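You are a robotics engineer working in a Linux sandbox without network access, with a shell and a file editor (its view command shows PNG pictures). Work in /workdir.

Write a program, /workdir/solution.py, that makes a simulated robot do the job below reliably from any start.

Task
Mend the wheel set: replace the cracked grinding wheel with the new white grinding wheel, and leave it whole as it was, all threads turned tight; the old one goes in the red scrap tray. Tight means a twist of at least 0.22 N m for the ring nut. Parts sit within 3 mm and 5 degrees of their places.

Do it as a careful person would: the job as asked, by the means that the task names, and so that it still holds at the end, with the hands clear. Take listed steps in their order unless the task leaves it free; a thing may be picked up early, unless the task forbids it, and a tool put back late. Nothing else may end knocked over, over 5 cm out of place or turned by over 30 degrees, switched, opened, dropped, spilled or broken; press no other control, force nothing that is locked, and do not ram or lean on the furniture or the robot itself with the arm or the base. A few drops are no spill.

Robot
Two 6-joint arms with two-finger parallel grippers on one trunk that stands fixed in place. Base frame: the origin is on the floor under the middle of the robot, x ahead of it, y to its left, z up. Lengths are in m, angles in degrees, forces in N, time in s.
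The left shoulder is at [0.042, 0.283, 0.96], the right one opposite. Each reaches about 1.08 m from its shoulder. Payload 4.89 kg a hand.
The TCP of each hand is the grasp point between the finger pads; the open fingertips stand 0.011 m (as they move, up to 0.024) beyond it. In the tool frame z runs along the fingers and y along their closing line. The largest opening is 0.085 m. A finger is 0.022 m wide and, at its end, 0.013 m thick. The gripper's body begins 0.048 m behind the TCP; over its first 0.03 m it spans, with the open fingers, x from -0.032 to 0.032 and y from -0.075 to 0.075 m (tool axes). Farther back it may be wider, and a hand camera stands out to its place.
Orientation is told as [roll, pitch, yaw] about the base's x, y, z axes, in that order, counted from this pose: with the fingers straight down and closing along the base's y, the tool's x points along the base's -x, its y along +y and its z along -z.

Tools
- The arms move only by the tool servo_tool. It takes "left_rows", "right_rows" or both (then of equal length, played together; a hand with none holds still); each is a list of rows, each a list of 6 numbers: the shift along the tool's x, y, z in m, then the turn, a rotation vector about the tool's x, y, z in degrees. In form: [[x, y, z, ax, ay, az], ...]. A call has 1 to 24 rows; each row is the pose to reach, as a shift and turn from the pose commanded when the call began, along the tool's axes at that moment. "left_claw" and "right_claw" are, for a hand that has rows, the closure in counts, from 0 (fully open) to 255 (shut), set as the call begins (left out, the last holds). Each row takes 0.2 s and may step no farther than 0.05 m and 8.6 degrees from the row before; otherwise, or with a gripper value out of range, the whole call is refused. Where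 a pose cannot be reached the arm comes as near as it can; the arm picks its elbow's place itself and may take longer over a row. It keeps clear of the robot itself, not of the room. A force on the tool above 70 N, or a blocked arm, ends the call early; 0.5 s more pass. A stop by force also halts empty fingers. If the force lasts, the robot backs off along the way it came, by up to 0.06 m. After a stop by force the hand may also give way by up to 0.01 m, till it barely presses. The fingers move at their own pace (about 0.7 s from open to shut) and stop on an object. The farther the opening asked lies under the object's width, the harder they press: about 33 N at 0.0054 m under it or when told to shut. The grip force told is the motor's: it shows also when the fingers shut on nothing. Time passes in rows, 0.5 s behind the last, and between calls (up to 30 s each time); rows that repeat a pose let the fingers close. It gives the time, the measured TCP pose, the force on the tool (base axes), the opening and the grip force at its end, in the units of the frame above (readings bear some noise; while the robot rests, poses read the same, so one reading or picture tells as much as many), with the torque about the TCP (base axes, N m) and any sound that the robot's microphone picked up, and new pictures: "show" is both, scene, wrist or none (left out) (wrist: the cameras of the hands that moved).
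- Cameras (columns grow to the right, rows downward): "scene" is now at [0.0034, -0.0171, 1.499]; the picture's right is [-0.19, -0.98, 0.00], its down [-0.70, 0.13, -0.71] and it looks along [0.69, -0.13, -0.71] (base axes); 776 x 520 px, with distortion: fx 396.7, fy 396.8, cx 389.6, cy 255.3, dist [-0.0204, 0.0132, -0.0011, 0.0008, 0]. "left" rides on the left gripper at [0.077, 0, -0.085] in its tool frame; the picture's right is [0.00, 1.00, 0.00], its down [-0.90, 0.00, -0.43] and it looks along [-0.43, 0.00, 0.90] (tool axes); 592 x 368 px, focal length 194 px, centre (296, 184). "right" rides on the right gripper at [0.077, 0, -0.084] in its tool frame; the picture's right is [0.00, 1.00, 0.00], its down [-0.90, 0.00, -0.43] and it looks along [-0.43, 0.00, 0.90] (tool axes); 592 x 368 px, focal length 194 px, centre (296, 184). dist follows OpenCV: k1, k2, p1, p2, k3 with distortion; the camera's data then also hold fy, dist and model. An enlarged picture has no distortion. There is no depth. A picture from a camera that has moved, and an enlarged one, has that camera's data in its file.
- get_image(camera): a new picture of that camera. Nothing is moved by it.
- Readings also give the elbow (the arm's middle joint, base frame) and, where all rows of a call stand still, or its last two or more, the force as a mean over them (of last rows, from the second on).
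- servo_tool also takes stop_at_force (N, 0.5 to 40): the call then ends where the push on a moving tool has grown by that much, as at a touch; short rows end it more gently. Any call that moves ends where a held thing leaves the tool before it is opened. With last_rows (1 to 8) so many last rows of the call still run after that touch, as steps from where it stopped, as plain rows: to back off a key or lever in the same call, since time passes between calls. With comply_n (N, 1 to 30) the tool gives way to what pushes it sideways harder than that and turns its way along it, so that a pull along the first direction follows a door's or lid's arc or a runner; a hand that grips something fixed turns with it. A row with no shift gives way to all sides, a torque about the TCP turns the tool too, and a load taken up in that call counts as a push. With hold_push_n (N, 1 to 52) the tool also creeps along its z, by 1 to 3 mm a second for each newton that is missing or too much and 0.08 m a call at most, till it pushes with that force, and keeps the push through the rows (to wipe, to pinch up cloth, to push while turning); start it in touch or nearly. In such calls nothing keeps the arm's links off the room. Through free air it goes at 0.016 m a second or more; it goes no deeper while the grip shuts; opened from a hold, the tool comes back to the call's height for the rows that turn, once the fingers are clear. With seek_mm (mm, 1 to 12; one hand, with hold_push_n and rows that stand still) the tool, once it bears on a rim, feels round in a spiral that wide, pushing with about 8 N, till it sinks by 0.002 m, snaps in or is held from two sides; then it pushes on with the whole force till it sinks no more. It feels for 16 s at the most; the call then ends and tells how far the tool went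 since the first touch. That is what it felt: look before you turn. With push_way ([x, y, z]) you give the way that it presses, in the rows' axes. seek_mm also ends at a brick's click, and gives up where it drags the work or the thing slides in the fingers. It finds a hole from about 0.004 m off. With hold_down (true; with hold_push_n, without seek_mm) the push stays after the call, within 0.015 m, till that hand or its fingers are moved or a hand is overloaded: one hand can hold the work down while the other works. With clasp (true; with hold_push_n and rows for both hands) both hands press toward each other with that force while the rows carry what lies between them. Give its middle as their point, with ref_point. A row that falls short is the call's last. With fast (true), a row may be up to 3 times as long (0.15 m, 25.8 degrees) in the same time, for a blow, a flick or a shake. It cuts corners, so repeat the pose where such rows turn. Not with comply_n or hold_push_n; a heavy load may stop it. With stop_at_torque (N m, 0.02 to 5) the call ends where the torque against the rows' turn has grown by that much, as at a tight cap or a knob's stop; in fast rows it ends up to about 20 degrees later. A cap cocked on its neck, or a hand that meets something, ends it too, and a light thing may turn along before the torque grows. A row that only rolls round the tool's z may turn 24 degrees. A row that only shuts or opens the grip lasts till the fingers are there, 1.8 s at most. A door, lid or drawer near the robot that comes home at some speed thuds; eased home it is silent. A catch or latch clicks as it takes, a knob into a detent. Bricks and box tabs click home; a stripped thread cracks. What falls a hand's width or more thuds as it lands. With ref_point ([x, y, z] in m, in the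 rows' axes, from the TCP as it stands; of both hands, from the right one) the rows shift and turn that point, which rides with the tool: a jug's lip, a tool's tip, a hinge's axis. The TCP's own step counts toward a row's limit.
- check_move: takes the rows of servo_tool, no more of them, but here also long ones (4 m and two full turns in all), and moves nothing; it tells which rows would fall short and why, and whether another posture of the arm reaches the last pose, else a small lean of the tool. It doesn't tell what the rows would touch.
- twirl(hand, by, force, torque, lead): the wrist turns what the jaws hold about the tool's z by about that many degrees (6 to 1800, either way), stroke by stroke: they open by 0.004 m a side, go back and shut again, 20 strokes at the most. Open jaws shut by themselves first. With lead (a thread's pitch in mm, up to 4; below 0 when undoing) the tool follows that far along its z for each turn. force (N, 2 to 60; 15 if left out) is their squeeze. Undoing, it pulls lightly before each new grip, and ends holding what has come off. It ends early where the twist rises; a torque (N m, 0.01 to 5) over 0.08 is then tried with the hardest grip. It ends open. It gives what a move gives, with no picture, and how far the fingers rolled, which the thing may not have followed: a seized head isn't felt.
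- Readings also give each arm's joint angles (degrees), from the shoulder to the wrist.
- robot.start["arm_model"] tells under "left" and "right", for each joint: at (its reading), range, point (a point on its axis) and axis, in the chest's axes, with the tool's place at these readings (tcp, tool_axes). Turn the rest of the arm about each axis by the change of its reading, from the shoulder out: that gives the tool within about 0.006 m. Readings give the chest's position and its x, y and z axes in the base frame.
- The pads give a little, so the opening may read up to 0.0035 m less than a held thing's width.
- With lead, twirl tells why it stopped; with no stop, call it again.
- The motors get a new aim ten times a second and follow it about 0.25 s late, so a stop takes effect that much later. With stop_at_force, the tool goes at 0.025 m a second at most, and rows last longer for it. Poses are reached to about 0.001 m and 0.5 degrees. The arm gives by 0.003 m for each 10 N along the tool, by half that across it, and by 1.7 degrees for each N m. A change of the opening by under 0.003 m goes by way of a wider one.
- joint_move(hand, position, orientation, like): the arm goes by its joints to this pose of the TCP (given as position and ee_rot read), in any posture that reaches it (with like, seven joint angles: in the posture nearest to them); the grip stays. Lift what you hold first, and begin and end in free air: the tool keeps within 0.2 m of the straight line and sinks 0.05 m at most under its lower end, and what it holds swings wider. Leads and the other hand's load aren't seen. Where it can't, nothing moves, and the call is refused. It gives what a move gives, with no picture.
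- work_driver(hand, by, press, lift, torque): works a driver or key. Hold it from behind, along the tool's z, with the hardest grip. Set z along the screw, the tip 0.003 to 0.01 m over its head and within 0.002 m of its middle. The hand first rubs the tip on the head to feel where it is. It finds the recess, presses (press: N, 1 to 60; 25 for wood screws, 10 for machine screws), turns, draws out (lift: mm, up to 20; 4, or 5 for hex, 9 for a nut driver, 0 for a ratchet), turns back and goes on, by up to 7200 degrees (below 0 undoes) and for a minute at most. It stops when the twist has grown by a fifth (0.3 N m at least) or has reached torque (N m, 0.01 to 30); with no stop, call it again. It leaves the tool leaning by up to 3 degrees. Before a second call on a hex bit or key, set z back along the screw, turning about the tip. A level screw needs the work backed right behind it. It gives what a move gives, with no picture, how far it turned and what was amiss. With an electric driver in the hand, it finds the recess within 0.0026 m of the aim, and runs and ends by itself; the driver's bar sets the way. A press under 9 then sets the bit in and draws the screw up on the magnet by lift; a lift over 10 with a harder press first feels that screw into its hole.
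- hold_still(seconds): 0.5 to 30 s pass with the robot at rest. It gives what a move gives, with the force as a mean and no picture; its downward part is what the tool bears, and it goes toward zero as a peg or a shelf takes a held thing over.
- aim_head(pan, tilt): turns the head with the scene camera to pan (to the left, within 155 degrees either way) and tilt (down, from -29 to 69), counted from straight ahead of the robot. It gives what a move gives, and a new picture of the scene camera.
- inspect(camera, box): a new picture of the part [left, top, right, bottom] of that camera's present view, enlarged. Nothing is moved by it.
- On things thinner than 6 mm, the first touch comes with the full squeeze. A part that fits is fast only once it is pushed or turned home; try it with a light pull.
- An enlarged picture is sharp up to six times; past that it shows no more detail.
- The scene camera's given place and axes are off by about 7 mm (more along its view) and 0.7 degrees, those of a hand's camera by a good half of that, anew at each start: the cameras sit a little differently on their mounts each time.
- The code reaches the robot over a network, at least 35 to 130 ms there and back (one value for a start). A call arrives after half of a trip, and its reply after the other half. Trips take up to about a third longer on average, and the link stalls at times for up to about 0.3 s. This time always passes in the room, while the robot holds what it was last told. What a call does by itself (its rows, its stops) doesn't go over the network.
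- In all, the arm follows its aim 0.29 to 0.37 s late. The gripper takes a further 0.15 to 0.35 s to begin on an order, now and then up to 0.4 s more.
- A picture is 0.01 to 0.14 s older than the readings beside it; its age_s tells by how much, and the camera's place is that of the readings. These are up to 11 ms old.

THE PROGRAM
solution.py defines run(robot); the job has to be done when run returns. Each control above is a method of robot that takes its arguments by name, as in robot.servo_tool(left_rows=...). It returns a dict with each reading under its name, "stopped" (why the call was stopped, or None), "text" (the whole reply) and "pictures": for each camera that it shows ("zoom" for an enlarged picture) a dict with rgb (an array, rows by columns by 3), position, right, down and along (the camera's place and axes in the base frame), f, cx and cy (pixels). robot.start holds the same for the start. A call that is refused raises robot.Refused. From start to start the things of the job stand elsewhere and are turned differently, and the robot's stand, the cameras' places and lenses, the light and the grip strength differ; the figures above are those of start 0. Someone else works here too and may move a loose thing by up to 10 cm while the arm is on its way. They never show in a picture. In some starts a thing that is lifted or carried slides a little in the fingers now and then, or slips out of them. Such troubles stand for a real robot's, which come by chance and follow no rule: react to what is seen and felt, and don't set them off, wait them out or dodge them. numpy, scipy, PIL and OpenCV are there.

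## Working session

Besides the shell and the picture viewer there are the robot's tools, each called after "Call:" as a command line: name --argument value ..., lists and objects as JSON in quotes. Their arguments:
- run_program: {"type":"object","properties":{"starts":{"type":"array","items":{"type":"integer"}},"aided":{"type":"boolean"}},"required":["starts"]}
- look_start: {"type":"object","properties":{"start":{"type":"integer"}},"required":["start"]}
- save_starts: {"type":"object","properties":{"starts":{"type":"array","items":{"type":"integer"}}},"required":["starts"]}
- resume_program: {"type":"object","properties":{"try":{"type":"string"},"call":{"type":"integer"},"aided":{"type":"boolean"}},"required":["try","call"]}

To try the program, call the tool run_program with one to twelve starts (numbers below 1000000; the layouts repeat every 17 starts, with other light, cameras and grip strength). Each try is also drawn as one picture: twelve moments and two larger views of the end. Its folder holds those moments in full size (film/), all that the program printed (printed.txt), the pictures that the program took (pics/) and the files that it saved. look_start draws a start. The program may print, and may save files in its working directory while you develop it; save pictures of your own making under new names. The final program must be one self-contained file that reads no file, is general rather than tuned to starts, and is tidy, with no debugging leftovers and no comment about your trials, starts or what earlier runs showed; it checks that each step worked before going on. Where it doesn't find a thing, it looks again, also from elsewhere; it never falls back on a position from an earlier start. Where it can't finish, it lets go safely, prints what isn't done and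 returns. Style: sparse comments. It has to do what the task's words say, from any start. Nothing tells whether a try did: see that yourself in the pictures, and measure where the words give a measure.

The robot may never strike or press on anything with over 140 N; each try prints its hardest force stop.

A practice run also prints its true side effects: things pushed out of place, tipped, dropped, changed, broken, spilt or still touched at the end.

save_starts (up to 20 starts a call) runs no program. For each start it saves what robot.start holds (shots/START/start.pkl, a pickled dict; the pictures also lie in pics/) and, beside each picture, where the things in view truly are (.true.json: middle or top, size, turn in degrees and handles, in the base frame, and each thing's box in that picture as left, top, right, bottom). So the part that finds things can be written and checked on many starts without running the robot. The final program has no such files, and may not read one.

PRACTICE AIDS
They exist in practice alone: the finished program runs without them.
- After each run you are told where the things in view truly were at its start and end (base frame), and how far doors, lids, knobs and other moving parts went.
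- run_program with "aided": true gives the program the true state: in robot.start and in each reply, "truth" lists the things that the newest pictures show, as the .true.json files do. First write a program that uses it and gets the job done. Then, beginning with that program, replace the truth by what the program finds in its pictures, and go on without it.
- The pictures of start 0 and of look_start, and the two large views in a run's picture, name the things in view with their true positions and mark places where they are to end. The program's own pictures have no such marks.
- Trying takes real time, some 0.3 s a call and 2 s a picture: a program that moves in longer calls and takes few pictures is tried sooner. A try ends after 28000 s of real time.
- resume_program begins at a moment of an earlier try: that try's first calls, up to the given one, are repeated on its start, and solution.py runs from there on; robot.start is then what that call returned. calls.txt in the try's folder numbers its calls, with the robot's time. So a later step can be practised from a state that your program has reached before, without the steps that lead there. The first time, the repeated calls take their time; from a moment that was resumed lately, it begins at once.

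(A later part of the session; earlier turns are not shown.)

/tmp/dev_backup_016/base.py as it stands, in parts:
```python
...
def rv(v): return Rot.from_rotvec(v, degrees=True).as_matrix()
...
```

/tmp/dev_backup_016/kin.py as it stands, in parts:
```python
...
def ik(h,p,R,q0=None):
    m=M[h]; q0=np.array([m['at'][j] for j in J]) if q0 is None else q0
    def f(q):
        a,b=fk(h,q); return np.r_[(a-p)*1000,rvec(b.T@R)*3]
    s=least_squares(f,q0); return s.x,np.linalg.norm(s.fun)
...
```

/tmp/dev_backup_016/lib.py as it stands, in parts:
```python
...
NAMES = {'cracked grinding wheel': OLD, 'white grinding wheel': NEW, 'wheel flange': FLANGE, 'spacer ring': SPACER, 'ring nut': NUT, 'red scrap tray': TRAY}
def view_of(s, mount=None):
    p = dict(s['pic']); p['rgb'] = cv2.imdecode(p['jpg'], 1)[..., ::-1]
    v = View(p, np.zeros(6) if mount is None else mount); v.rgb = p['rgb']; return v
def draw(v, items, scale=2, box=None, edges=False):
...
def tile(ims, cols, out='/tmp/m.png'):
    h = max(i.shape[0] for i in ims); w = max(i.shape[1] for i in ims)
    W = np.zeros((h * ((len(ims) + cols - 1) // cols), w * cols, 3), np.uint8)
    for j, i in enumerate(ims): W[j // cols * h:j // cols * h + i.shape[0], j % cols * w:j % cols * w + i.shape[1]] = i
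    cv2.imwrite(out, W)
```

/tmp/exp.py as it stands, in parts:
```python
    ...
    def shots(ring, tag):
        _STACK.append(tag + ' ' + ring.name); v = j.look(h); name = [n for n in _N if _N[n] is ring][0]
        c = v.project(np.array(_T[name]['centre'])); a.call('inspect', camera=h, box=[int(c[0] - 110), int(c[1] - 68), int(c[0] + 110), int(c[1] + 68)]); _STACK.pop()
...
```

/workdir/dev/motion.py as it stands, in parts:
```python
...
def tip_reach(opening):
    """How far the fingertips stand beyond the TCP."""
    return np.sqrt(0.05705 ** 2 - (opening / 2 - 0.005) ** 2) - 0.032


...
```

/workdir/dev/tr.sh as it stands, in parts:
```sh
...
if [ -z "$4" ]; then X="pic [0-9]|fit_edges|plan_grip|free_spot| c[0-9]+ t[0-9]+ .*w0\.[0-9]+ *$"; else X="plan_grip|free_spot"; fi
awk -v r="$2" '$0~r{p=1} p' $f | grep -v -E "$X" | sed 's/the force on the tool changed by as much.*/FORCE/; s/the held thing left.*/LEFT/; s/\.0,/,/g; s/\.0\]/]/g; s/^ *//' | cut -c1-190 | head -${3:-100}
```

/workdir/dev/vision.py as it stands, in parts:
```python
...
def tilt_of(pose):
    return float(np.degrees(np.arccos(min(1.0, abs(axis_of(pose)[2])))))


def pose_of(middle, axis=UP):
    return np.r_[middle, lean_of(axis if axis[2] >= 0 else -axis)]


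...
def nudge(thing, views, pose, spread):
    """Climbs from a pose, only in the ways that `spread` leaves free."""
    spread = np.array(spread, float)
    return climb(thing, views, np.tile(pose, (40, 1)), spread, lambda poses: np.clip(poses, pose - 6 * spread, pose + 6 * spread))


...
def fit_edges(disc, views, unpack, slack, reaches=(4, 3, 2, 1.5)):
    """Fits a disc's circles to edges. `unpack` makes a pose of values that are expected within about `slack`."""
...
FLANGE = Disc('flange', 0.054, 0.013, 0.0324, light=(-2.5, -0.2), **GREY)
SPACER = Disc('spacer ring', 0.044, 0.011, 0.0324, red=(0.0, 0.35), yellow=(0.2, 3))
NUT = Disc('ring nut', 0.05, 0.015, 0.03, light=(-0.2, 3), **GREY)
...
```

```bash
cd /workdir && for r in 2 4 9 10; do echo "== $r"; grep -v -E "pic [0-9]|plan_grip|free_spot|NEWKEY|fit_edges" runs/017_start$r/trace.txt | grep -B14 -A8 "still_there False" | sed 's/the held thing left.*/LEFT/; s/\.0,/,/g; s/\.0\]/]/g; s/^ *//' | cut -c1-130; done
```

```text
== 2
=> feel 0.7991 
=> press_home True 
mount_ring spacer ring
find spacer ring
search spacer ring ([0.6421, -0.2227, 0.7244] t0.1, 0.8486) err [-0.9, 1.3, -0.6] tilt 0
=> find [0.6422, -0.2229, 0.7253] t0.0 err [-0.8, 1.1, 0.3] tilt 0 [0.6422, -0.2229, 0.7253] t0.0
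pick spacer ring right
c276 t574 r [0.6423, -0.2229, 0.8696] y-0 F[0, 0, 0] Tz0.02 w0.0666 
c277 t578 r [0.6415, -0.223, 0.8021] y-0 F[0, -0, 0] Tz-0.01 w0.0666 
c278 t579 r [0.6424, -0.223, 0.8034] y-0 F[0, 0, -0] Tz-0.04 w0.0666 
TRUTH spacer ring [0.63, -0.302, 0.725] -87.0 0
c279 t582 r [0.6425, -0.2229, 0.7711] y-0 F[-0, 0, 0] Tz0.01 w0.0666 
still_there spacer ring right
nudge spacer ring ([0.6422, -0.2229, 0.7253] t0, 0.0000) err [12.2, 79.1, 0.3] tilt 0
=> still_there False 
c281 t583 r [0.642, -0.2227, 0.8016] y-0 F[0, -0, 0] Tz-0.01 w0.0666 
c282 t585 r [0.6419, -0.223, 0.8708] y-0 F[0, -0, 0] Tz-0.01 w0.0666 
=> pick False 
find spacer ring
search spacer ring ([0.6302, -0.3006, 0.7243] t0.1, 0.7348) err [0.2, 1.4, -0.7] tilt 0
search spacer ring ([0.6297, -0.3008, 0.7244] t0.2, 0.8387) err [-0.3, 1.2, -0.6] tilt 0
=> find [0.6298, -0.3011, 0.7253] t0.0 err [-0.2, 0.9, 0.3] tilt 0 [0.6298, -0.3011, 0.7253] t0.0
pick spacer ring right
== 4
c194 t390 r [0.5669, -0.0363, 0.8718] y-0 F[-1, 0, 0] Tz-0.01 w0.0755 
=> put_down True 
find white wheel
search white wheel ([0.5695, 0.004, 0.727] t0.6, 0.8514) err [0.5, 0, 0] tilt 0
=> find [0.5692, 0.0036, 0.7272] t0.0 err [0.2, -0.4, 0.2] tilt 0 [0.5692, 0.0036, 0.7272] t0.0
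clasp white wheel
c202 t408 l [0.5694, 0.0953, 0.8703] y90 F[-0, 0, -0] Tz0.03 w0.0604 r [0.5694, -0.0897, 0.8697] y-90 F[0, 1, -0] Tz0.01 w0.0593 
TRUTH white grinding wheel [0.579, -0.024, 0.727] -90.0 0
c203 t413 l [0.5694, 0.0956, 0.7718] y90 F[0, 0, -0] Tz0.02 w0.0604 r [0.5692, -0.0886, 0.7721] y-90 F[-0, -0, -0] Tz-0.02 w0.0593
c204 t415 l [0.5692, 0.0966, 0.7728] y90 F[0, 0, 0] Tz-0.02 w0.0604 r [0.5693, -0.0895, 0.7719] y-90 F[0, 0, -0] Tz0.00 w0.0593 
c205 t416 r [0.5702, -0.0896, 0.773] y-90 F[0, -0, 0] Tz0.02 w0.0593 
c206 t417 r [0.5694, -0.0897, 0.774] y-90 F[0, 0, 0] Tz0.02 w0.0593 
still_there white wheel left
nudge white wheel ([0.5687, 0.002, 0.7272] t0, 0.1728) err [-10.3, 26, 0.2] tilt 0
=> still_there False 
c208 t419 l [0.5685, 0.0955, 0.8707] y90 F[-0, -0, 0] Tz-0.01 w0.0604 r [0.5687, -0.0912, 0.8713] y-90 F[1, 1, -0] Tz-0.05 w0.0593
=> clasp False 
find white wheel
search white wheel ([0.5798, -0.0244, 0.7275] t0.9, 0.8500) err [0.8, -0.4, 0.5] tilt 0
=> find [0.5797, -0.0245, 0.7272] t0.0 err [0.7, -0.5, 0.2] tilt 0 [0.5797, -0.0245, 0.7272] t0.0
pick white wheel right
c216 t435 l [0.5216, 0.3987, 1.0307] y-0 F[-0, 0, 1] Tz0.00 w0.0851 
c217 t438 r [0.5792, -0.0676, 0.8709] y-0 F[0, 1, -0] Tz0.02 w0.0757 
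== 9
=> press_home True 
mount_ring flange
find flange
search flange ([0.5417, 0.1314, 0.7254] t0.3, 0.5885) err [-1.3, 0.4, -0.6] tilt 0
=> find [0.5416, 0.1313, 0.7263] t0.0 err [-1.4, 0.3, 0.3] tilt 0 [0.5416, 0.1313, 0.7263] t0.0
pick flange right
c243 t499 r [0.5418, 0.1312, 0.8701] y-0 F[0, 0, 0] Tz-0.01 w0.0760 
TRUTH wheel flange [0.553, 0.051, 0.726] -85.0 0
c244 t502 r [0.5409, 0.1313, 0.8012] y-0 F[0, 0, -0] Tz0.01 w0.0760 
c245 t504 r [0.5409, 0.1313, 0.8013] y-0 F[0, 0, 0] Tz-0.03 w0.0760 
c246 t505 r [0.5419, 0.1314, 0.8024] y-0 F[-0, -0, -0] Tz0.02 w0.0760 
c247 t508 r [0.5422, 0.1316, 0.77] y-0 F[0, 0, 0] Tz-0.01 w0.0760 
still_there flange right
nudge flange ([0.5416, 0.1313, 0.7263] t0, 0.0000) err [-11.4, 80.3, 0.3] tilt 0
=> still_there False 
c249 t509 r [0.5422, 0.1316, 0.8001] y-0 F[0, 1, 0] Tz0.00 w0.0760 
c250 t510 r [0.5431, 0.1313, 0.8712] y-0 F[-0, 0, -0] Tz0.00 w0.0760 
=> pick False 
find flange
search flange ([0.5516, 0.0517, 0.7254] t0.2, 0.5562) err [-1.4, 0.7, -0.6] tilt 0
search flange ([0.5514, 0.0517, 0.7256] t0.6, 0.6024) err [-1.6, 0.7, -0.4] tilt 0
=> find [0.5514, 0.0517, 0.7263] t0.0 err [-1.6, 0.7, 0.3] tilt 0 [0.5514, 0.0517, 0.7263] t0.0
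pick flange right
== 10
=> find_tray [0.8156, 0.2362, 0.7338] t0.0 err [-2.4, -3.8, -1.2] tilt 0
find cracked wheel
search cracked wheel ([0.663, -0.0208, 0.7285] t1.5, 0.5771) err [0, -0.8, 1.5] tilt 0
=> find [0.663, -0.021, 0.7273] t0.0 err [-0, -1, 0.3] tilt 0 [0.663, -0.021, 0.7273] t0.0
pick cracked wheel left
c196 t401 r [0.5168, -0.4399, 1.0264] y-0 F[-0, 1, -0] Tz0.01 w0.0853 
c197 t405 l [0.6665, -0.0561, 0.8702] y-0 F[0, -1, 0] Tz0.02 w0.0750 
c198 t406 l [0.6626, -0.0642, 0.8705] y0 F[-0, -0, -0] Tz0.02 w0.0750 
TRUTH cracked grinding wheel [0.674, 0.008, 0.727] -88.0 0
c199 t410 l [0.6621, -0.0655, 0.7982] y0 F[0, -0, -0] Tz0.02 w0.0750 
c200 t411 l [0.6632, -0.0642, 0.7994] y0 F[-0, -0, -0] Tz-0.02 w0.0750 
c201 t414 l [0.6624, -0.0642, 0.7674] y0 F[-0, -0, -0] Tz0.04 w0.0750 
still_there cracked wheel left
nudge cracked wheel ([0.6703, -0.0105, 0.7273] t0, 0.2076) err [-3.7, -18.5, 0.3] tilt 0
=> still_there False 
c203 t415 l [0.6626, -0.0642, 0.7966] y0 F[-1, 1, 0] Tz0.02 w0.0750 
c204 t416 l [0.6592, -0.0631, 0.8721] y0 F[-0, 0, 0] Tz0.03 w0.0750 
=> pick False 
find_tray 
search scrap tray ([0.8153, 0.2361, 0.7338] t0, 0.8540) err [-2.7, -3.9, -1.2] tilt 0
=> find_tray [0.8153, 0.2361, 0.7338] t0.0 err [-2.7, -3.9, -1.2] tilt 0
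find cracked wheel
search cracked wheel ([0.674, 0.0076, 0.728] t0.6, 0.5866) err [0, -0.4, 1] tilt 0
```

```bash
cd /workdir && for r in 1 4 7 9 13 5; do echo "== $r"; grep -v -E "pic [0-9]|plan_grip|free_spot|NEWKEY|fit_edges" runs/017_start$r/trace.txt | grep -B2 "REACH" | sed 's/approached as far as the arm can//; s/(1 is at the shoulder)//; s/\.0,/,/g; s/\.0\]/]/g; s/^ *//' | cut -c1-150 | head -16; done; cd dev; cat > /tmp/k.py <<'E'
import sys; sys.path.insert(0,'/workdir/dev')
from kin import *
for z in (0.74,0.8,0.87,0.93,0.96,1.03):
    out=[]
    for yaw in (-90,0,90):
        best=0
        for r in np.arange(0.8,0.97,0.005):
            p=np.array([0.042+r*np.cos(0.3),0.283-r*np.sin(0.3),z]); q,e=ik('left',p,rv([0,0,yaw])@np.diag([-1.,1,-1]),np.array([0,50,50,110,90,-yaw*1.]))
            if e<0.5 and q[2]>M['left']['range'][3][0]: best=r
        out.append(round(best,3))
    print(z,out)
print(M['left']['range'])
E
python3 /tmp/k.py
```

```text
== 1
=> put_down True 
find flange
REACH ['left hand out of reach, : row 12 (row 12: the arm would meet the other arm; short by 0.002 m and 5.0 degrees)']
REACH ['left hand out of reach, : row 12 (row 12: the arm would meet the other arm; short by 0.004 m and 6.0 degrees)']
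== 4
=> find_tray [0.7186, 0.2443, 0.7367] t0.0 err [0.6, 4.3, 1.7] tilt 0
find white wheel
REACH ['left hand out of reach, : row 18 (row 18: joint 3 at its end ; short by 0.025 m and 3.0 degrees)']
REACH ['left hand out of reach, : row 3 (row 3: joint 3 at its end ; short by 0.003 m and 3.0 degrees)']
--
mount_wheel 
find white wheel
REACH ['left hand out of reach, : row 13 (row 13: joint 3 at its end ; short by 0.039 m and 6.0 degrees)']
REACH ['left hand out of reach, : row 3 (row 3: joint 3 at its end ; short by 0.006 m and 6.0 degrees)']
== 7
=> sight_wheel [0.8825, -0.0747, 0.7731] t0.0 
calibrate left [0.8825, -0.0747, 0.7731] t0.0
REACH ['left hand out of reach, : row 15 (row 15: joint 3 at its end ; short by 0.006 m and 0.0 degrees)']
== 9
=> find_tray [0.7137, 0.2401, 0.7368] t0.0 err [-4.3, 0.1, 1.8] tilt 0
find cracked wheel
REACH ['right hand out of reach, : row 19 (row 19: joint 3 at its end ; short by 0.038 m and 4.0 degrees)']
--
=> find_tray [0.7139, 0.2399, 0.7368] t0.0 err [-4.1, -0.1, 1.8] tilt 0
find cracked wheel
REACH ['right hand out of reach, : row 19 (row 19: joint 3 at its end ; short by 0.039 m and 5.0 degrees)']
== 13
c114 t239 l [0.869, 0.03, 0.852] y0 F[0, 0, -1] Tz0.03 w0.0539 
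TRUTH wheel flange [0.776, -0.162, 0.79] -88.0 0
REACH ['left hand out of reach, : row 19 (row 19: joint 3 at its end ; short by 0.012 m and 0.0 degrees)']
--
c118 t252 l [0.7764, -0.1615, 0.7575] y0 F[0, 0, 0] Tz0.00 w0.0704 
c119 t253 l [0.7765, -0.1617, 0.7882] y0 F[-0, -1, 1] Tz0.03 w0.0704 
REACH ['left hand out of reach, : row 3 (row 3: joint 3 at its end ; short by 0.011 m and 0.0 degrees)']
--
=> put_down False 
find flange
REACH ['left hand out of reach, : row 1 (row 1: joint 3 at its end ; short by 0.004 m and 7.0 degrees)']
--
=> find_tray [0.8584, 0.2874, 0.7366] t0.0 err [-9.6, -2.6, 1.6] tilt 0
find cracked wheel
REACH ['left hand out of reach, : row 15 (row 15: joint 3 at its end ; short by 0.009 m and 1.0 degrees)']
--
== 5
=> find_tray [0.7657, 0.1398, 0.7366] t0.0 err [-2.3, -0.2, 1.6] tilt 0
find cracked wheel
REACH ['right hand out of reach, : row 1 (row 1: joint 3 at its end ; short by 0.005 m and 0.0 degrees)']
0.74 [np.float64(0.89), np.float64(0.89), np.float64(0.89)]
0.8 [np.float64(0.885), np.float64(0.885), np.float64(0.885)]
0.87 [np.float64(0.875), np.float64(0.875), np.float64(0.875)]
0.93 [np.float64(0.865), np.float64(0.865), np.float64(0.865)]
0.96 [np.float64(0.855), np.float64(0.855), np.float64(0.855)]
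1.03 [np.float64(0.83), np.float64(0.83), np.float64(0.83)]
[[-170.0, 170.0], [-95.0, 112.0], [0.0, 0.0], [2.0, 164.0], [-66.0, 273.0], [-170.0, 170.0], [-175.0, 175.0]]
```

```bash
cd /workdir/dev; cat > /tmp/k.py <<'E'
import sys; sys.path.insert(0,'/workdir/dev')
from kin import *
for h in M:
    if h in('left','right'):
        for k in ('at','point','axis'): print(h,k,np.round(M[h][k],3).tolist())
for z in (0.75,0.87,0.96):
    out=[]
    for ang in (0.2,0,-0.3,-0.55,-0.75):
        best=0
        for r in np.arange(0.8,0.95,0.005):
            p=np.array([0.042+r*np.cos(ang),0.283+r*np.sin(ang),z]); q,e=ik('left',p,np.diag([-1.,1,-1]),np.array([0,50,50,110,90,0.]))
            if e<0.5 and q[2]>2: best=r
        out.append(float(round(best,3)))
    print(z,out)
for s in range(17):
    S=pickle.load(open(f'/workdir/shots/{s}/start.pkl','rb')); print(s,S['chest position'],np.round(S['arm_model']['left']['point'][0],3),np.round(S['arm_model']['right']['point'][0],3),end='; ')
E
python3 /tmp/k.py; grep -n "REACH" -B12 ../runs/017_start13/trace.txt | sed -n 1,30p | cut -c1-170
```

```text
left at [7.41, 10.21, 0.0, 85.82, 96.03, 90.0, 7.41]
left point [[0.06, 0.42, 0.0], [0.042, 0.283, 0.0], [0.042, 0.283, 0.0], [0.134, 0.403, 0.418], [0.52, 0.353, 0.377], [0.504, 0.227, 0.377], [0.603, 0.214, 0.277]]
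left axis [[0.0, 0.0, -1.0], [0.129, 0.992, 0.0], [0.0, 0.0, 0.0], [0.129, 0.992, 0.0], [-0.129, -0.992, 0.0], [0.992, -0.129, 0.0], [0.0, 0.0, 1.0]]
right at [-0.99, -10.14, 0.0, 105.59, 95.46, 89.97, -0.98]
right point [[0.06, -0.42, 0.0], [0.062, -0.282, 0.0], [0.062, -0.282, 0.0], [-0.015, -0.412, 0.418], [0.376, -0.418, 0.381], [0.378, -0.292, 0.381], [0.478, -0.293, 0.281]]
right axis [[0.0, 0.0, 1.0], [0.017, 1.0, 0.0], [0.0, 0.0, 0.0], [0.017, 1.0, 0.0], [-0.017, -1.0, 0.0], [-1.0, 0.017, -0.0], [0.0, 0.0, -1.0]]
0.75 [0.945, 0.93, 0.89, 0.86, 0.835]
0.87 [0.945, 0.92, 0.875, 0.845, 0.825]
0.96 [0.925, 0.895, 0.855, 0.825, 0.8]
0 [0.0001, -0.0, 0.9598] [0.06 0.42 0.  ] [ 0.06 -0.42  0.  ]; 1 [0.0001, 0.0, 0.9602] [0.06 0.42 0.  ] [ 0.06 -0.42  0.  ]; 2 [0.0, 0.0, 0.9601] [0.06 0.42 0.  ] [ 0.06 -0.42  0.  ]; 3 [0.0001, 0.0001, 0.9599] [0.06 0.42 0.  ] [ 0.06 -0.42  0.  ]; 4 [0.0001, -0.0002, 0.9599] [0.06 0.42 0.  ] [ 0.06 -0.42  0.  ]; 5 [0.0001, 0.0, 0.9601] [0.06 0.42 0.  ] [ 0.06 -0.42  0.  ]; 6 [0.0001, -0.0, 0.9599] [0.06 0.42 0.  ] [ 0.06 -0.42  0.  ]; 7 [0.0002, 0.0003, 0.9601] [0.06 0.42 0.  ] [ 0.06 -0.42  0.  ]; 8 [-0.0001, 0.0001, 0.96] [0.06 0.42 0.  ] [ 0.06 -0.42  0.  ]; 9 [-0.0001, 0.0002, 0.96] [0.06 0.42 0.  ] [ 0.06 -0.42  0.  ]; 10 [-0.0, 0.0001, 0.9601] [0.06 0.42 0.  ] [ 0.06 -0.42  0.  ]; 11 [-0.0, 0.0, 0.96] [0.06 0.42 0.  ] [ 0.06 -0.42  0.  ]; 12 [0.0002, -0.0001, 0.96] [0.06 0.42 0.  ] [ 0.06 -0.42  0.  ]; 13 [0.0, -0.0002, 0.9602] [0.06 0.42 0.  ] [ 0.06 -0.42  0.  ]; 14 [-0.0001, 0.0001, 0.9599] [0.06 0.42 0.  ] [ 0.06 -0.42  0.  ]; 15 [-0.0, -0.0001, 0.96] [0.06 0.42 0.  ] [ 0.06 -0.42  0.  ]; 16 [-0.0002, 0.0, 0.9601] [0.06 0.42 0.  ] [ 0.06 -0.42  0.  ]; 148-    => find [0.6977, -0.1784, 0.7251] t0.0 err [-0.3, -0.4, 0.1] tilt 0 [0.6977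, -0.1784, 0.7251] t0.0
149-  free_spot spacer ring
150-    => free_spot [0.6984, -0.1795] 
151-take_off flange
152-  free_spot flange
153-    => free_spot [0.7384, -0.2495] 
154-  put_down flange (left) [0.7384, -0.2495, 0.7261] t0.0 0
155-    carry flange (left) [0.7384, -0.2495, 0.7261] t0.0 0
156-         TRUTH wheel flange [0.868, 0.03, 0.836] -88.0 0
157-         c114 t239 l [0.869, 0.03, 0.852] y0 F[0.0, 0.0, -1.0] Tz0.03 w0.0539 
158-         TRUTH wheel flange [0.776, -0.162, 0.79] -88.0 0
159-         NEWKEY left hand out of reach, approached as far as the arm can row 19 (row 19: joint 3 at its end (1 is at the shoulder); short by 0.012 m and 
160:         REACH ['left hand out of reach, approached as far as the arm can: row 19 (row 19: joint 3 at its end (1 is at the shoulder); short by 0.012 m and 0.0 degrees
161-         c115 t244 l [0.7765, -0.162, 0.8057] y0 F[-0.0, 1.0, -1.0] Tz-0.04 w0.0539 
162-      => carry False 
163-       TRUTH wheel flange [0.776, -0.162, 0.743] -88.0 0
164-       c116 t249 l [0.7766, -0.1617, 0.7592] y0 F[-0.0, 0.0, -2.0] Tz0.00 w0.0539 
165-       c117 t250 l [0.7764, -0.1615, 0.7574] y0 F[0.0, -0.0, 1.0] Tz-0.01 w0.0539 in row 3 (left hand): the force on the tool changed by as much as w
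166-       TRUTH wheel flange [0.775, -0.158, 0.736] -88.0 23
167-       c118 t252 l [0.7764, -0.1615, 0.7575] y0 F[0.0, 0.0, 0.0] Tz0.00 w0.0704 
168-       c119 t253 l [0.7765, -0.1617, 0.7882] y0 F[-0.0, -1.0, 1.0] Tz0.03 w0.0704 
169:       REACH ['left hand out of reach, approached as far as the arm can: row 3 (row 3: joint 3 at its end (1 is at the shoulder); short by 0.011 m and 0.0 degrees)']
170-       c120 t254 l [0.7749, -0.1605, 0.8388] y-0 F[0.0, 0.0, -0.0] Tz0.02 w0.0704 
171-    => put_down False 
172-  find flange
173:       REACH ['left hand out of reach, approached as far as the arm can: row 1 (row 1: joint 3 at its end (1 is at the shoulder); short by 0.004 m and 7.0 degrees)']
--
213-       fit_edges flange [0.7372, -0.2505, 0.7261] t0.5 err [-0.8, -0.5, 0.1] tilt 0
214-       fit_edges flange [0.7372, -0.2505, 0.7261] t0.0 err [-0.8, -0.5, 0.1] tilt 0
215-    => find [0.7372, -0.2505, 0.7261] t0.0 err [-0.8, -0.5, 0.1] tilt 0 [0.7372, -0.2505, 0.7261] t0.0
```

```bash
cd /workdir && for r in runs/017_*; do grep -E "^ *in_hand|=> in_hand" $r/trace.txt | sed 's/^ *//; s/=> in_hand//' | paste - - | sed "s/^/${r#runs/017_} /" | sed -E 's/\(\[[^]]*\] (t[0-9.]+), \[[^]]*\] (t[0-9.]+)\)/\1 \2/'; done | sort -k3,3 | cut -c1-160;  for r in runs/017_*; do grep -E "=> align" $r/trace.txt | sed "s/^ */${r#runs/017_} /"; done; for r in runs/017_*; do echo -n "$r "; grep -A400 "^mount_ring" $r/trace.txt | grep -E "TRUTH" | awk '$NF>2 && $NF<178' | tr -s ' ' | head -5 | tr '\n' ';'; echo; done
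```

```text
start1 in_hand flange	 t0.2 t0.3 err [0.3, 0.6, -0.1] tilt 0err [-0.6, 0.6, 1.0] tilt 0
start10 in_hand flange	 t0.1 t0.5 err [0.9, -0.3, 1.8] tilt 180err [-0.1, -0.3, 0.1] tilt 180
start11 in_hand flange	 t0.1 t0.7 err [-2.0, -0.2, -0.2] tilt 0err [-0.6, -0.2, 0.1] tilt 0
start12 in_hand flange	 t0.2 t0.2 err [0.1, 0.5, -0.2] tilt 0err [-0.5, 0.5, 0.7] tilt 0
start2 in_hand flange	 t0.5 t0.6 err [-0.9, -0.2, -0.7] tilt 0err [-0.7, -0.2, 0.0] tilt 0
start4 in_hand flange	 t0.1 t0.1 err [0.4, 0.1, 1.2] tilt 0err [-0.6, 0.1, 0.3] tilt 0
start7 in_hand flange	 t0.7 t1.2 err [-2.0, -0.4, -0.7] tilt 0err [-1.5, -0.4, 0.4] tilt 0
start8 in_hand flange	 t0.1 t0.3 err [0.1, 0.2, -0.0] tilt 0err [-0.8, 0.2, 1.0] tilt 0
start9 in_hand flange	 t0.2 t0.3 err [-0.7, 0.4, -0.5] tilt 0err [-1.5, 0.4, 0.5] tilt 0
start1 in_hand ring nut	 t0.1 t0.3 err [0.3, -0.2, 0.1] tilt 0err [0.5, -0.2, -0.1] tilt 0
start10 in_hand ring nut	 t0.1 t0.4 err [1.5, 0.2, -1.4] tilt 0err [0.5, 0.2, -0.2] tilt 0
start11 in_hand ring nut	 t0.2 t0.4 err [-0.5, -0.0, -0.9] tilt 0err [-0.2, -0.0, -1.2] tilt 0
start12 in_hand ring nut	 t0.2 t0.4 err [-0.5, 0.5, 0.4] tilt 0err [0.3, 0.5, -0.8] tilt 0
start2 in_hand ring nut	 t0.4 t0.4 err [-0.4, 0.4, -0.4] tilt 0err [0.3, 0.4, -0.0] tilt 0
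start4 in_hand ring nut	 t0.2 t0.4 err [1.2, -0.4, -0.5] tilt 0err [0.2, -0.4, -0.8] tilt 0
start7 in_hand ring nut	 t0.6 t0.5 err [-2.2, -0.1, 0.3] tilt 0err [-0.5, -0.1, -0.6] tilt 0
start8 in_hand ring nut	 t0.2 t1.5 err [0.2, -0.3, -0.2] tilt 0err [-1.2, -0.3, 1.9] tilt 0
start9 in_hand ring nut	 t0.1 t0.4 err [-0.1, -0.6, -0.2] tilt 0err [-0.9, -0.6, 0.2] tilt 0
start1 in_hand spacer ring	 t0.1 t0.3 err [0.7, -0.0, -1.2] tilt 0err [0.1, -0.0, 0.6] tilt 0
start10 in_hand spacer ring	 t0.2 t0.2 err [-0.7, -0.1, 1.0] tilt 0err [-0.1, -0.1, -0.1] tilt 0
start11 in_hand spacer ring	 t0.1 t0.4 err [0.4, 0.4, 0.2] tilt 0err [-0.8, 0.4, 0.8] tilt 0
start12 in_hand spacer ring	 t0.1 t0.1 err [-1.2, 0.2, 0.0] tilt 0err [-1.2, 0.2, 0.4] tilt 0
start2 in_hand spacer ring	 t0.4 t2.0 err [-0.3, 0.2, -0.8] tilt 0err [-2.4, 0.2, 2.4] tilt 0
start4 in_hand spacer ring	 t0.2 t0.4 err [2.0, -0.1, -0.7] tilt 0err [-0.5, -0.1, 0.8] tilt 0
start7 in_hand spacer ring	 t0.5 t1.1 err [-1.8, -0.3, -0.5] tilt 0err [-1.4, -0.3, 0.6] tilt 0
start8 in_hand spacer ring	 t0.3 t3.5 err [0.4, 0.4, -1.7] tilt 0err [-2.8, 0.4, 3.4] tilt 0
start9 in_hand spacer ring	 t0.2 t0.3 err [-0.7, 0.7, -0.2] tilt 0err [-1.9, 0.7, 0.7] tilt 0
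start0 => align False err [-2.3, 1.5, 17.9] tilt 30 [0.8207, -0.0685, 0.8369] t0.6
start1 => align True err [0.3, 0.3, -0.3] tilt 0 [0.7183, 0.0803, 0.8377] t0.2
start10 => align True err [-0.4, -0.3, 0.3] tilt 0 [0.8176, -0.0203, 0.8373] t0.2
start11 => align True err [-0.8, 0.5, -0.4] tilt 0 [0.7172, -0.0705, 0.8376] t0.1
start12 => align True err [-0.5, -0.1, -0.2] tilt 0 [0.7675, 0.0299, 0.8368] t0.1
start13 => align True err [1.1, -0.1, 0.1] tilt 0 [0.8681, 0.0299, 0.8371] t0.2
start2 => align True err [-1.5, 0.9, 0.3] tilt 0 [0.8175, -0.0191, 0.8373] t0.1
start4 => align True err [0.1, 0.2, 0.1] tilt 0 [0.7181, -0.0198, 0.8371] t0.2
start5 => align True err [0.7, -0.3, 0.1] tilt 0 [0.7687, -0.1203, 0.8371] t0.3
start7 => align True err [-1.3, -0.4, 0.2] tilt 0 [0.8667, -0.0694, 0.8372] t0.7
start8 => align True err [0.3, 1.1, -0.4] tilt 1 [0.8683, -0.0689, 0.8376] t0.8
start9 => align True err [-1.6, 1.3, -0.1] tilt 1 [0.7174, -0.0197, 0.8379] t0.4
runs/017_start0 
runs/017_start1 
runs/017_start10 
runs/017_start11  TRUTH spacer ring [0.719, -0.07, 0.808] -85.0 6;
runs/017_start12 
runs/017_start13 
runs/017_start2  TRUTH spacer ring [0.819, -0.02, 0.808] -86.0 4;
runs/017_start4 
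runs/017_start5 
runs/017_start7 
runs/017_start8  TRUTH spacer ring [0.871, -0.07, 0.817] -77.0 23; TRUTH spacer ring [0.871, -0.07, 0.817] -77.0 25; TRUTH spacer ring [0.873, -0.07, 0.817] -78.0 34; TRUTH spacer ring [0.93, -0.093, 0.809] 126.0 88; TRUTH spacer ring [0.934, -0.096, 0.809] 129.0 91;
runs/017_start9 
```

```bash
cd /workdir && cat > /tmp/d.py <<'E'
exec(open('/workdir/dev/lib.py').read())
ims=[]
for st in (8,2,9,4):
    S=pickle.load(open(f'/workdir/runs/017_start{st}/shots.pkl','rb'))
    for s in S:
        if s['tag'].endswith('in_hand spacer ring') or st==8 and 'in_hand' in s['tag']:
            n=[k for k,t in NAMES.items() if s['tag'].endswith(t.name)][0]
            v=view_of(s,s['mount']); c=np.array(s['truth'][n]['centre'])+np.r_[s['hub']-S[0]['truth']['wheel hub']['centre'][:2],0]
            ims.append(draw(v,[(NAMES[n],pose_of(c))],4,[245,210,345,320],edges=True))
tile(ims,3)
E
python3 /tmp/d.py
```

```text
(no output)
```

View /tmp/m.png

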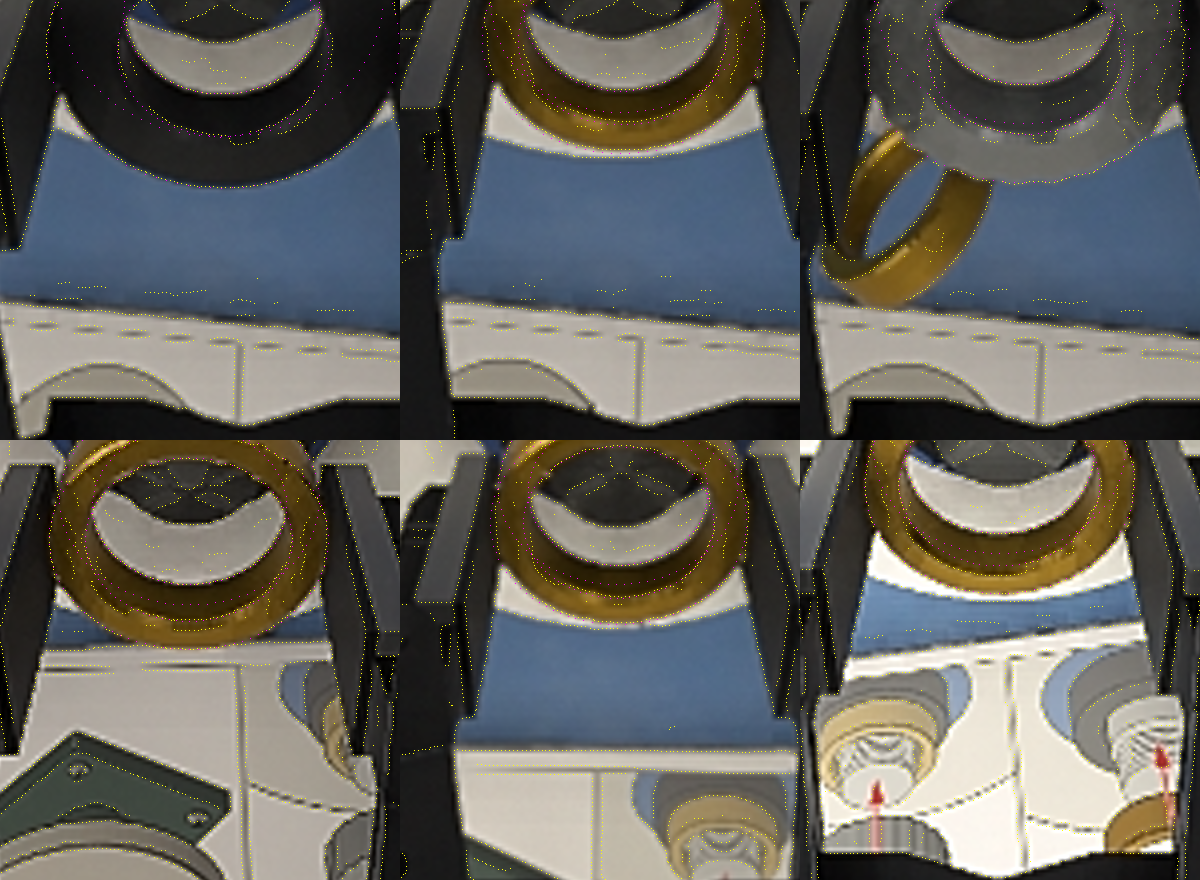

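```bash
cd /workdir && cat > /tmp/e.py <<'E'
exec(open('/workdir/dev/lib.py').read())
import glob
D=[]
for f in sorted(glob.glob('/workdir/runs/017_*')):
    S=pickle.load(open(f+'/shots.pkl','rb'))
    for s in S:
        if 'in_hand' in s['tag']:
            n=[k for k,t in NAMES.items() if s['tag'].endswith(t.name)][0]; th=NAMES[n]
            v=view_of(s,s['mount']); c=np.array(s['truth'][n]['centre']); hb=s['hub']-S[0]['truth']['wheel hub']['centre'][:2]
            position,axes=s['pose'][s['cam']]
            held=pose_of(position+axes[:,2]*(tip_reach(2*th.radius)+0.0015-th.thickness/2),-axes[:,2])
            D.append((f[-7:],th,v,c,held,hb))
pickle.dump(None,open('/tmp/x','wb'))
def rep(name,fn):
    print(name)
    for th in (FLANGE,SPACER,NUT):
        R=[(fn(t,v,h),c) for f,t,v,c,h,hb in D if t is th]
        print('  %-12s x'%th.name,np.array([(p[0]-c[0])*1e3 for p,c in R]).round(1),'z',np.array([(p[2]-c[2])*1e3 for p,c in R]).round(1),'t',np.array([tilt_of(p) for p,c in R]).round(0))
print('hub bias',[(f,(hb*1e3).round(1)[0]) for f,t,v,c,h,hb in D if t is NUT])
rep('nominal',lambda t,v,h:h)
rep('free',lambda t,v,h:fit_edges(t,[v],lambda a:h+[a[0],0,a[1],0,a[2],0],[.005,.005,5]))
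rep('free y',lambda t,v,h:fit_edges(t,[v],lambda a:h+[a[0],a[3],a[1],0,a[2],0],[.005,.005,5,.002]))
rep('free short',lambda t,v,h:fit_edges(t,[v],lambda a:h+[a[0],a[3],a[1],0,a[2],0],[.005,.005,5,.002],(2,1.5,1,1)))
rep('z prior',lambda t,v,h:fit_edges(t,[v],lambda a:h+[a[0],a[3],a[1],0,a[2],0],[.005,.0003,5,.002]))
rep('nudge',lambda t,v,h:nudge(t,[v],h,[.002,0,0,0,5,0])[0])
E
python3 /tmp/e.py
```

```text
hub bias [('_start1', np.float64(0.2)), ('start10', np.float64(-0.5)), ('start11', np.float64(-0.7)), ('start12', np.float64(-0.6)), ('_start2', np.float64(-0.4)), ('_start4', np.float64(0.0)), ('_start7', np.float64(-1.4)), ('_start8', np.float64(0.0)), ('_start9', np.float64(-1.0))]
nominal
  flange       x [ 0.3  0.9 -2.   0.1 -0.9  0.4 -2.   0.1 -0.7] z [-0.1  1.8 -0.2 -0.2 -0.7  1.2 -0.7 -0.  -0.5] t [0. 0. 0. 0. 1. 0. 1. 0. 0.]
  spacer ring  x [ 0.7 -0.7  0.4 -1.2 -0.3  2.  -1.8  0.4 -0.7] z [-1.2  1.   0.2  0.  -0.8 -0.7 -0.5 -1.7 -0.2] t [0. 0. 0. 0. 0. 0. 1. 0. 0.]
  ring nut     x [ 0.3  1.5 -0.5 -0.5 -0.4  1.2 -2.2  0.2 -0.1] z [ 0.1 -1.4 -0.9  0.4 -0.4 -0.5  0.3 -0.2 -0.2] t [0. 0. 0. 0. 0. 0. 1. 0. 0.]
free
  flange       x [-0.6 -0.1 -0.6 -0.5 -0.7 -0.6 -1.5 -0.8 -1.5] z [1.  0.1 0.1 0.7 0.  0.3 0.4 1.  0.5] t [0. 0. 1. 0. 1. 0. 1. 0. 0.]
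  spacer ring  x [ 0.1 -0.1 -0.8 -1.2 -2.4 -0.5 -1.4 -2.8 -1.9] z [ 0.6 -0.1  0.8  0.4  2.4  0.8  0.6  3.4  0.7] t [0. 0. 0. 0. 2. 0. 1. 3. 0.]
  ring nut     x [ 0.5  0.5 -0.2  0.3  0.3  0.2 -0.5 -1.2 -0.9] z [-0.1 -0.2 -1.2 -0.8 -0.  -0.8 -0.6  1.9  0.2] t [0. 0. 0. 0. 0. 0. 0. 2. 0.]
free y
  flange       x [-0.6 -0.2 -0.7 -0.5 -1.1 -0.6 -1.5 -0.6 -1.4] z [1.  0.2 0.3 0.7 0.5 0.3 0.4 0.4 0.4] t [0. 0. 0. 0. 1. 0. 1. 0. 0.]
  spacer ring  x [ 0.1 -0.7 -0.8 -1.1 -0.7 -0.6 -1.  -0.6 -1.6] z [ 0.6  0.6  0.7  0.2  0.3  0.8 -0.1  0.2  0.2] t [0. 1. 0. 0. 1. 0. 1. 1. 0.]
  ring nut     x [ 0.5  0.4 -0.2  0.3  0.4  0.2 -0.5  0.4 -0.3] z [ 0.  -0.  -1.2 -0.8 -0.2 -0.8 -0.6 -0.5 -0.6] t [0. 0. 0. 0. 0. 0. 1. 1. 0.]
free short
  flange       x [-0.6 -0.2 -0.6 -0.5 -1.  -0.6 -1.5 -0.5 -1.3] z [0.9 0.2 0.2 0.7 0.3 0.3 0.4 0.3 0.2] t [0. 0. 1. 0. 1. 0. 1. 0. 0.]
  spacer ring  x [ 0.1 -0.6 -0.7 -1.1 -0.7 -0.6 -0.9 -0.6 -1.3] z [ 0.5  0.4  0.6  0.2  0.3  0.8 -0.2  0.2 -0.2] t [0. 1. 0. 0. 1. 0. 1. 1. 1.]
  ring nut     x [ 0.5  0.4 -0.2  0.3  0.4  0.1 -0.6  0.2 -0.2] z [ 0.1 -0.  -1.2 -0.8 -0.2 -0.7 -0.5 -0.3 -0.6] t [0. 0. 0. 0. 0. 0. 1. 0. 0.]
z prior
  flange       x [-0.2 -1.  -0.4 -0.2 -0.6 -0.9 -1.  -0.4 -0.9] z [ 0.4  1.3 -0.   0.2 -0.2  0.8 -0.2  0.1 -0.2] t [0. 1. 1. 0. 1. 1. 2. 0. 1.]
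  spacer ring  x [ 0.7 -0.9 -0.5 -1.  -0.2  0.1 -0.8  0.3 -1.4] z [-0.3  0.9  0.4  0.1 -0.3 -0.1 -0.3 -1.  -0.1] t [1. 1. 0. 0. 0. 1. 1. 0. 1.]
  ring nut     x [ 0.5  1.1 -0.3 -0.2  0.5  0.1 -0.9  0.3 -0.4] z [ 0.  -0.8 -1.1 -0.2 -0.3 -0.6 -0.1 -0.3 -0.4] t [0. 1. 0. 0. 0. 0. 1. 0. 0.]
nudge
  flange       x [-0.2 -1.8 -0.3  0.5 -0.1 -1.6 -0.1 -1.  -0.4] z [-0.1  1.8 -0.2 -0.2 -0.7  1.2 -0.7 -0.  -0.5] t [2. 2. 0. 0. 2. 0. 2. 1. 3.]
  spacer ring  x [ 1.4 -3.  -0.7 -1.1 -0.3  0.8 -1.1  0.1 -1.8] z [-1.2  1.   0.2  0.  -0.8 -0.7 -0.5 -1.7 -0.2] t [2. 2. 1. 1. 2. 1. 1. 2. 2.]
  ring nut     x [ 0.8 -0.4 -0.1 -0.1  0.8  0.9 -3.3 -1.2 -3. ] z [ 0.1 -1.4 -0.9  0.4 -0.4 -0.5  0.3 -0.2 -0.2] t [ 0. 13.  3.  1.  1. 23. 13. 12. 11.]
```

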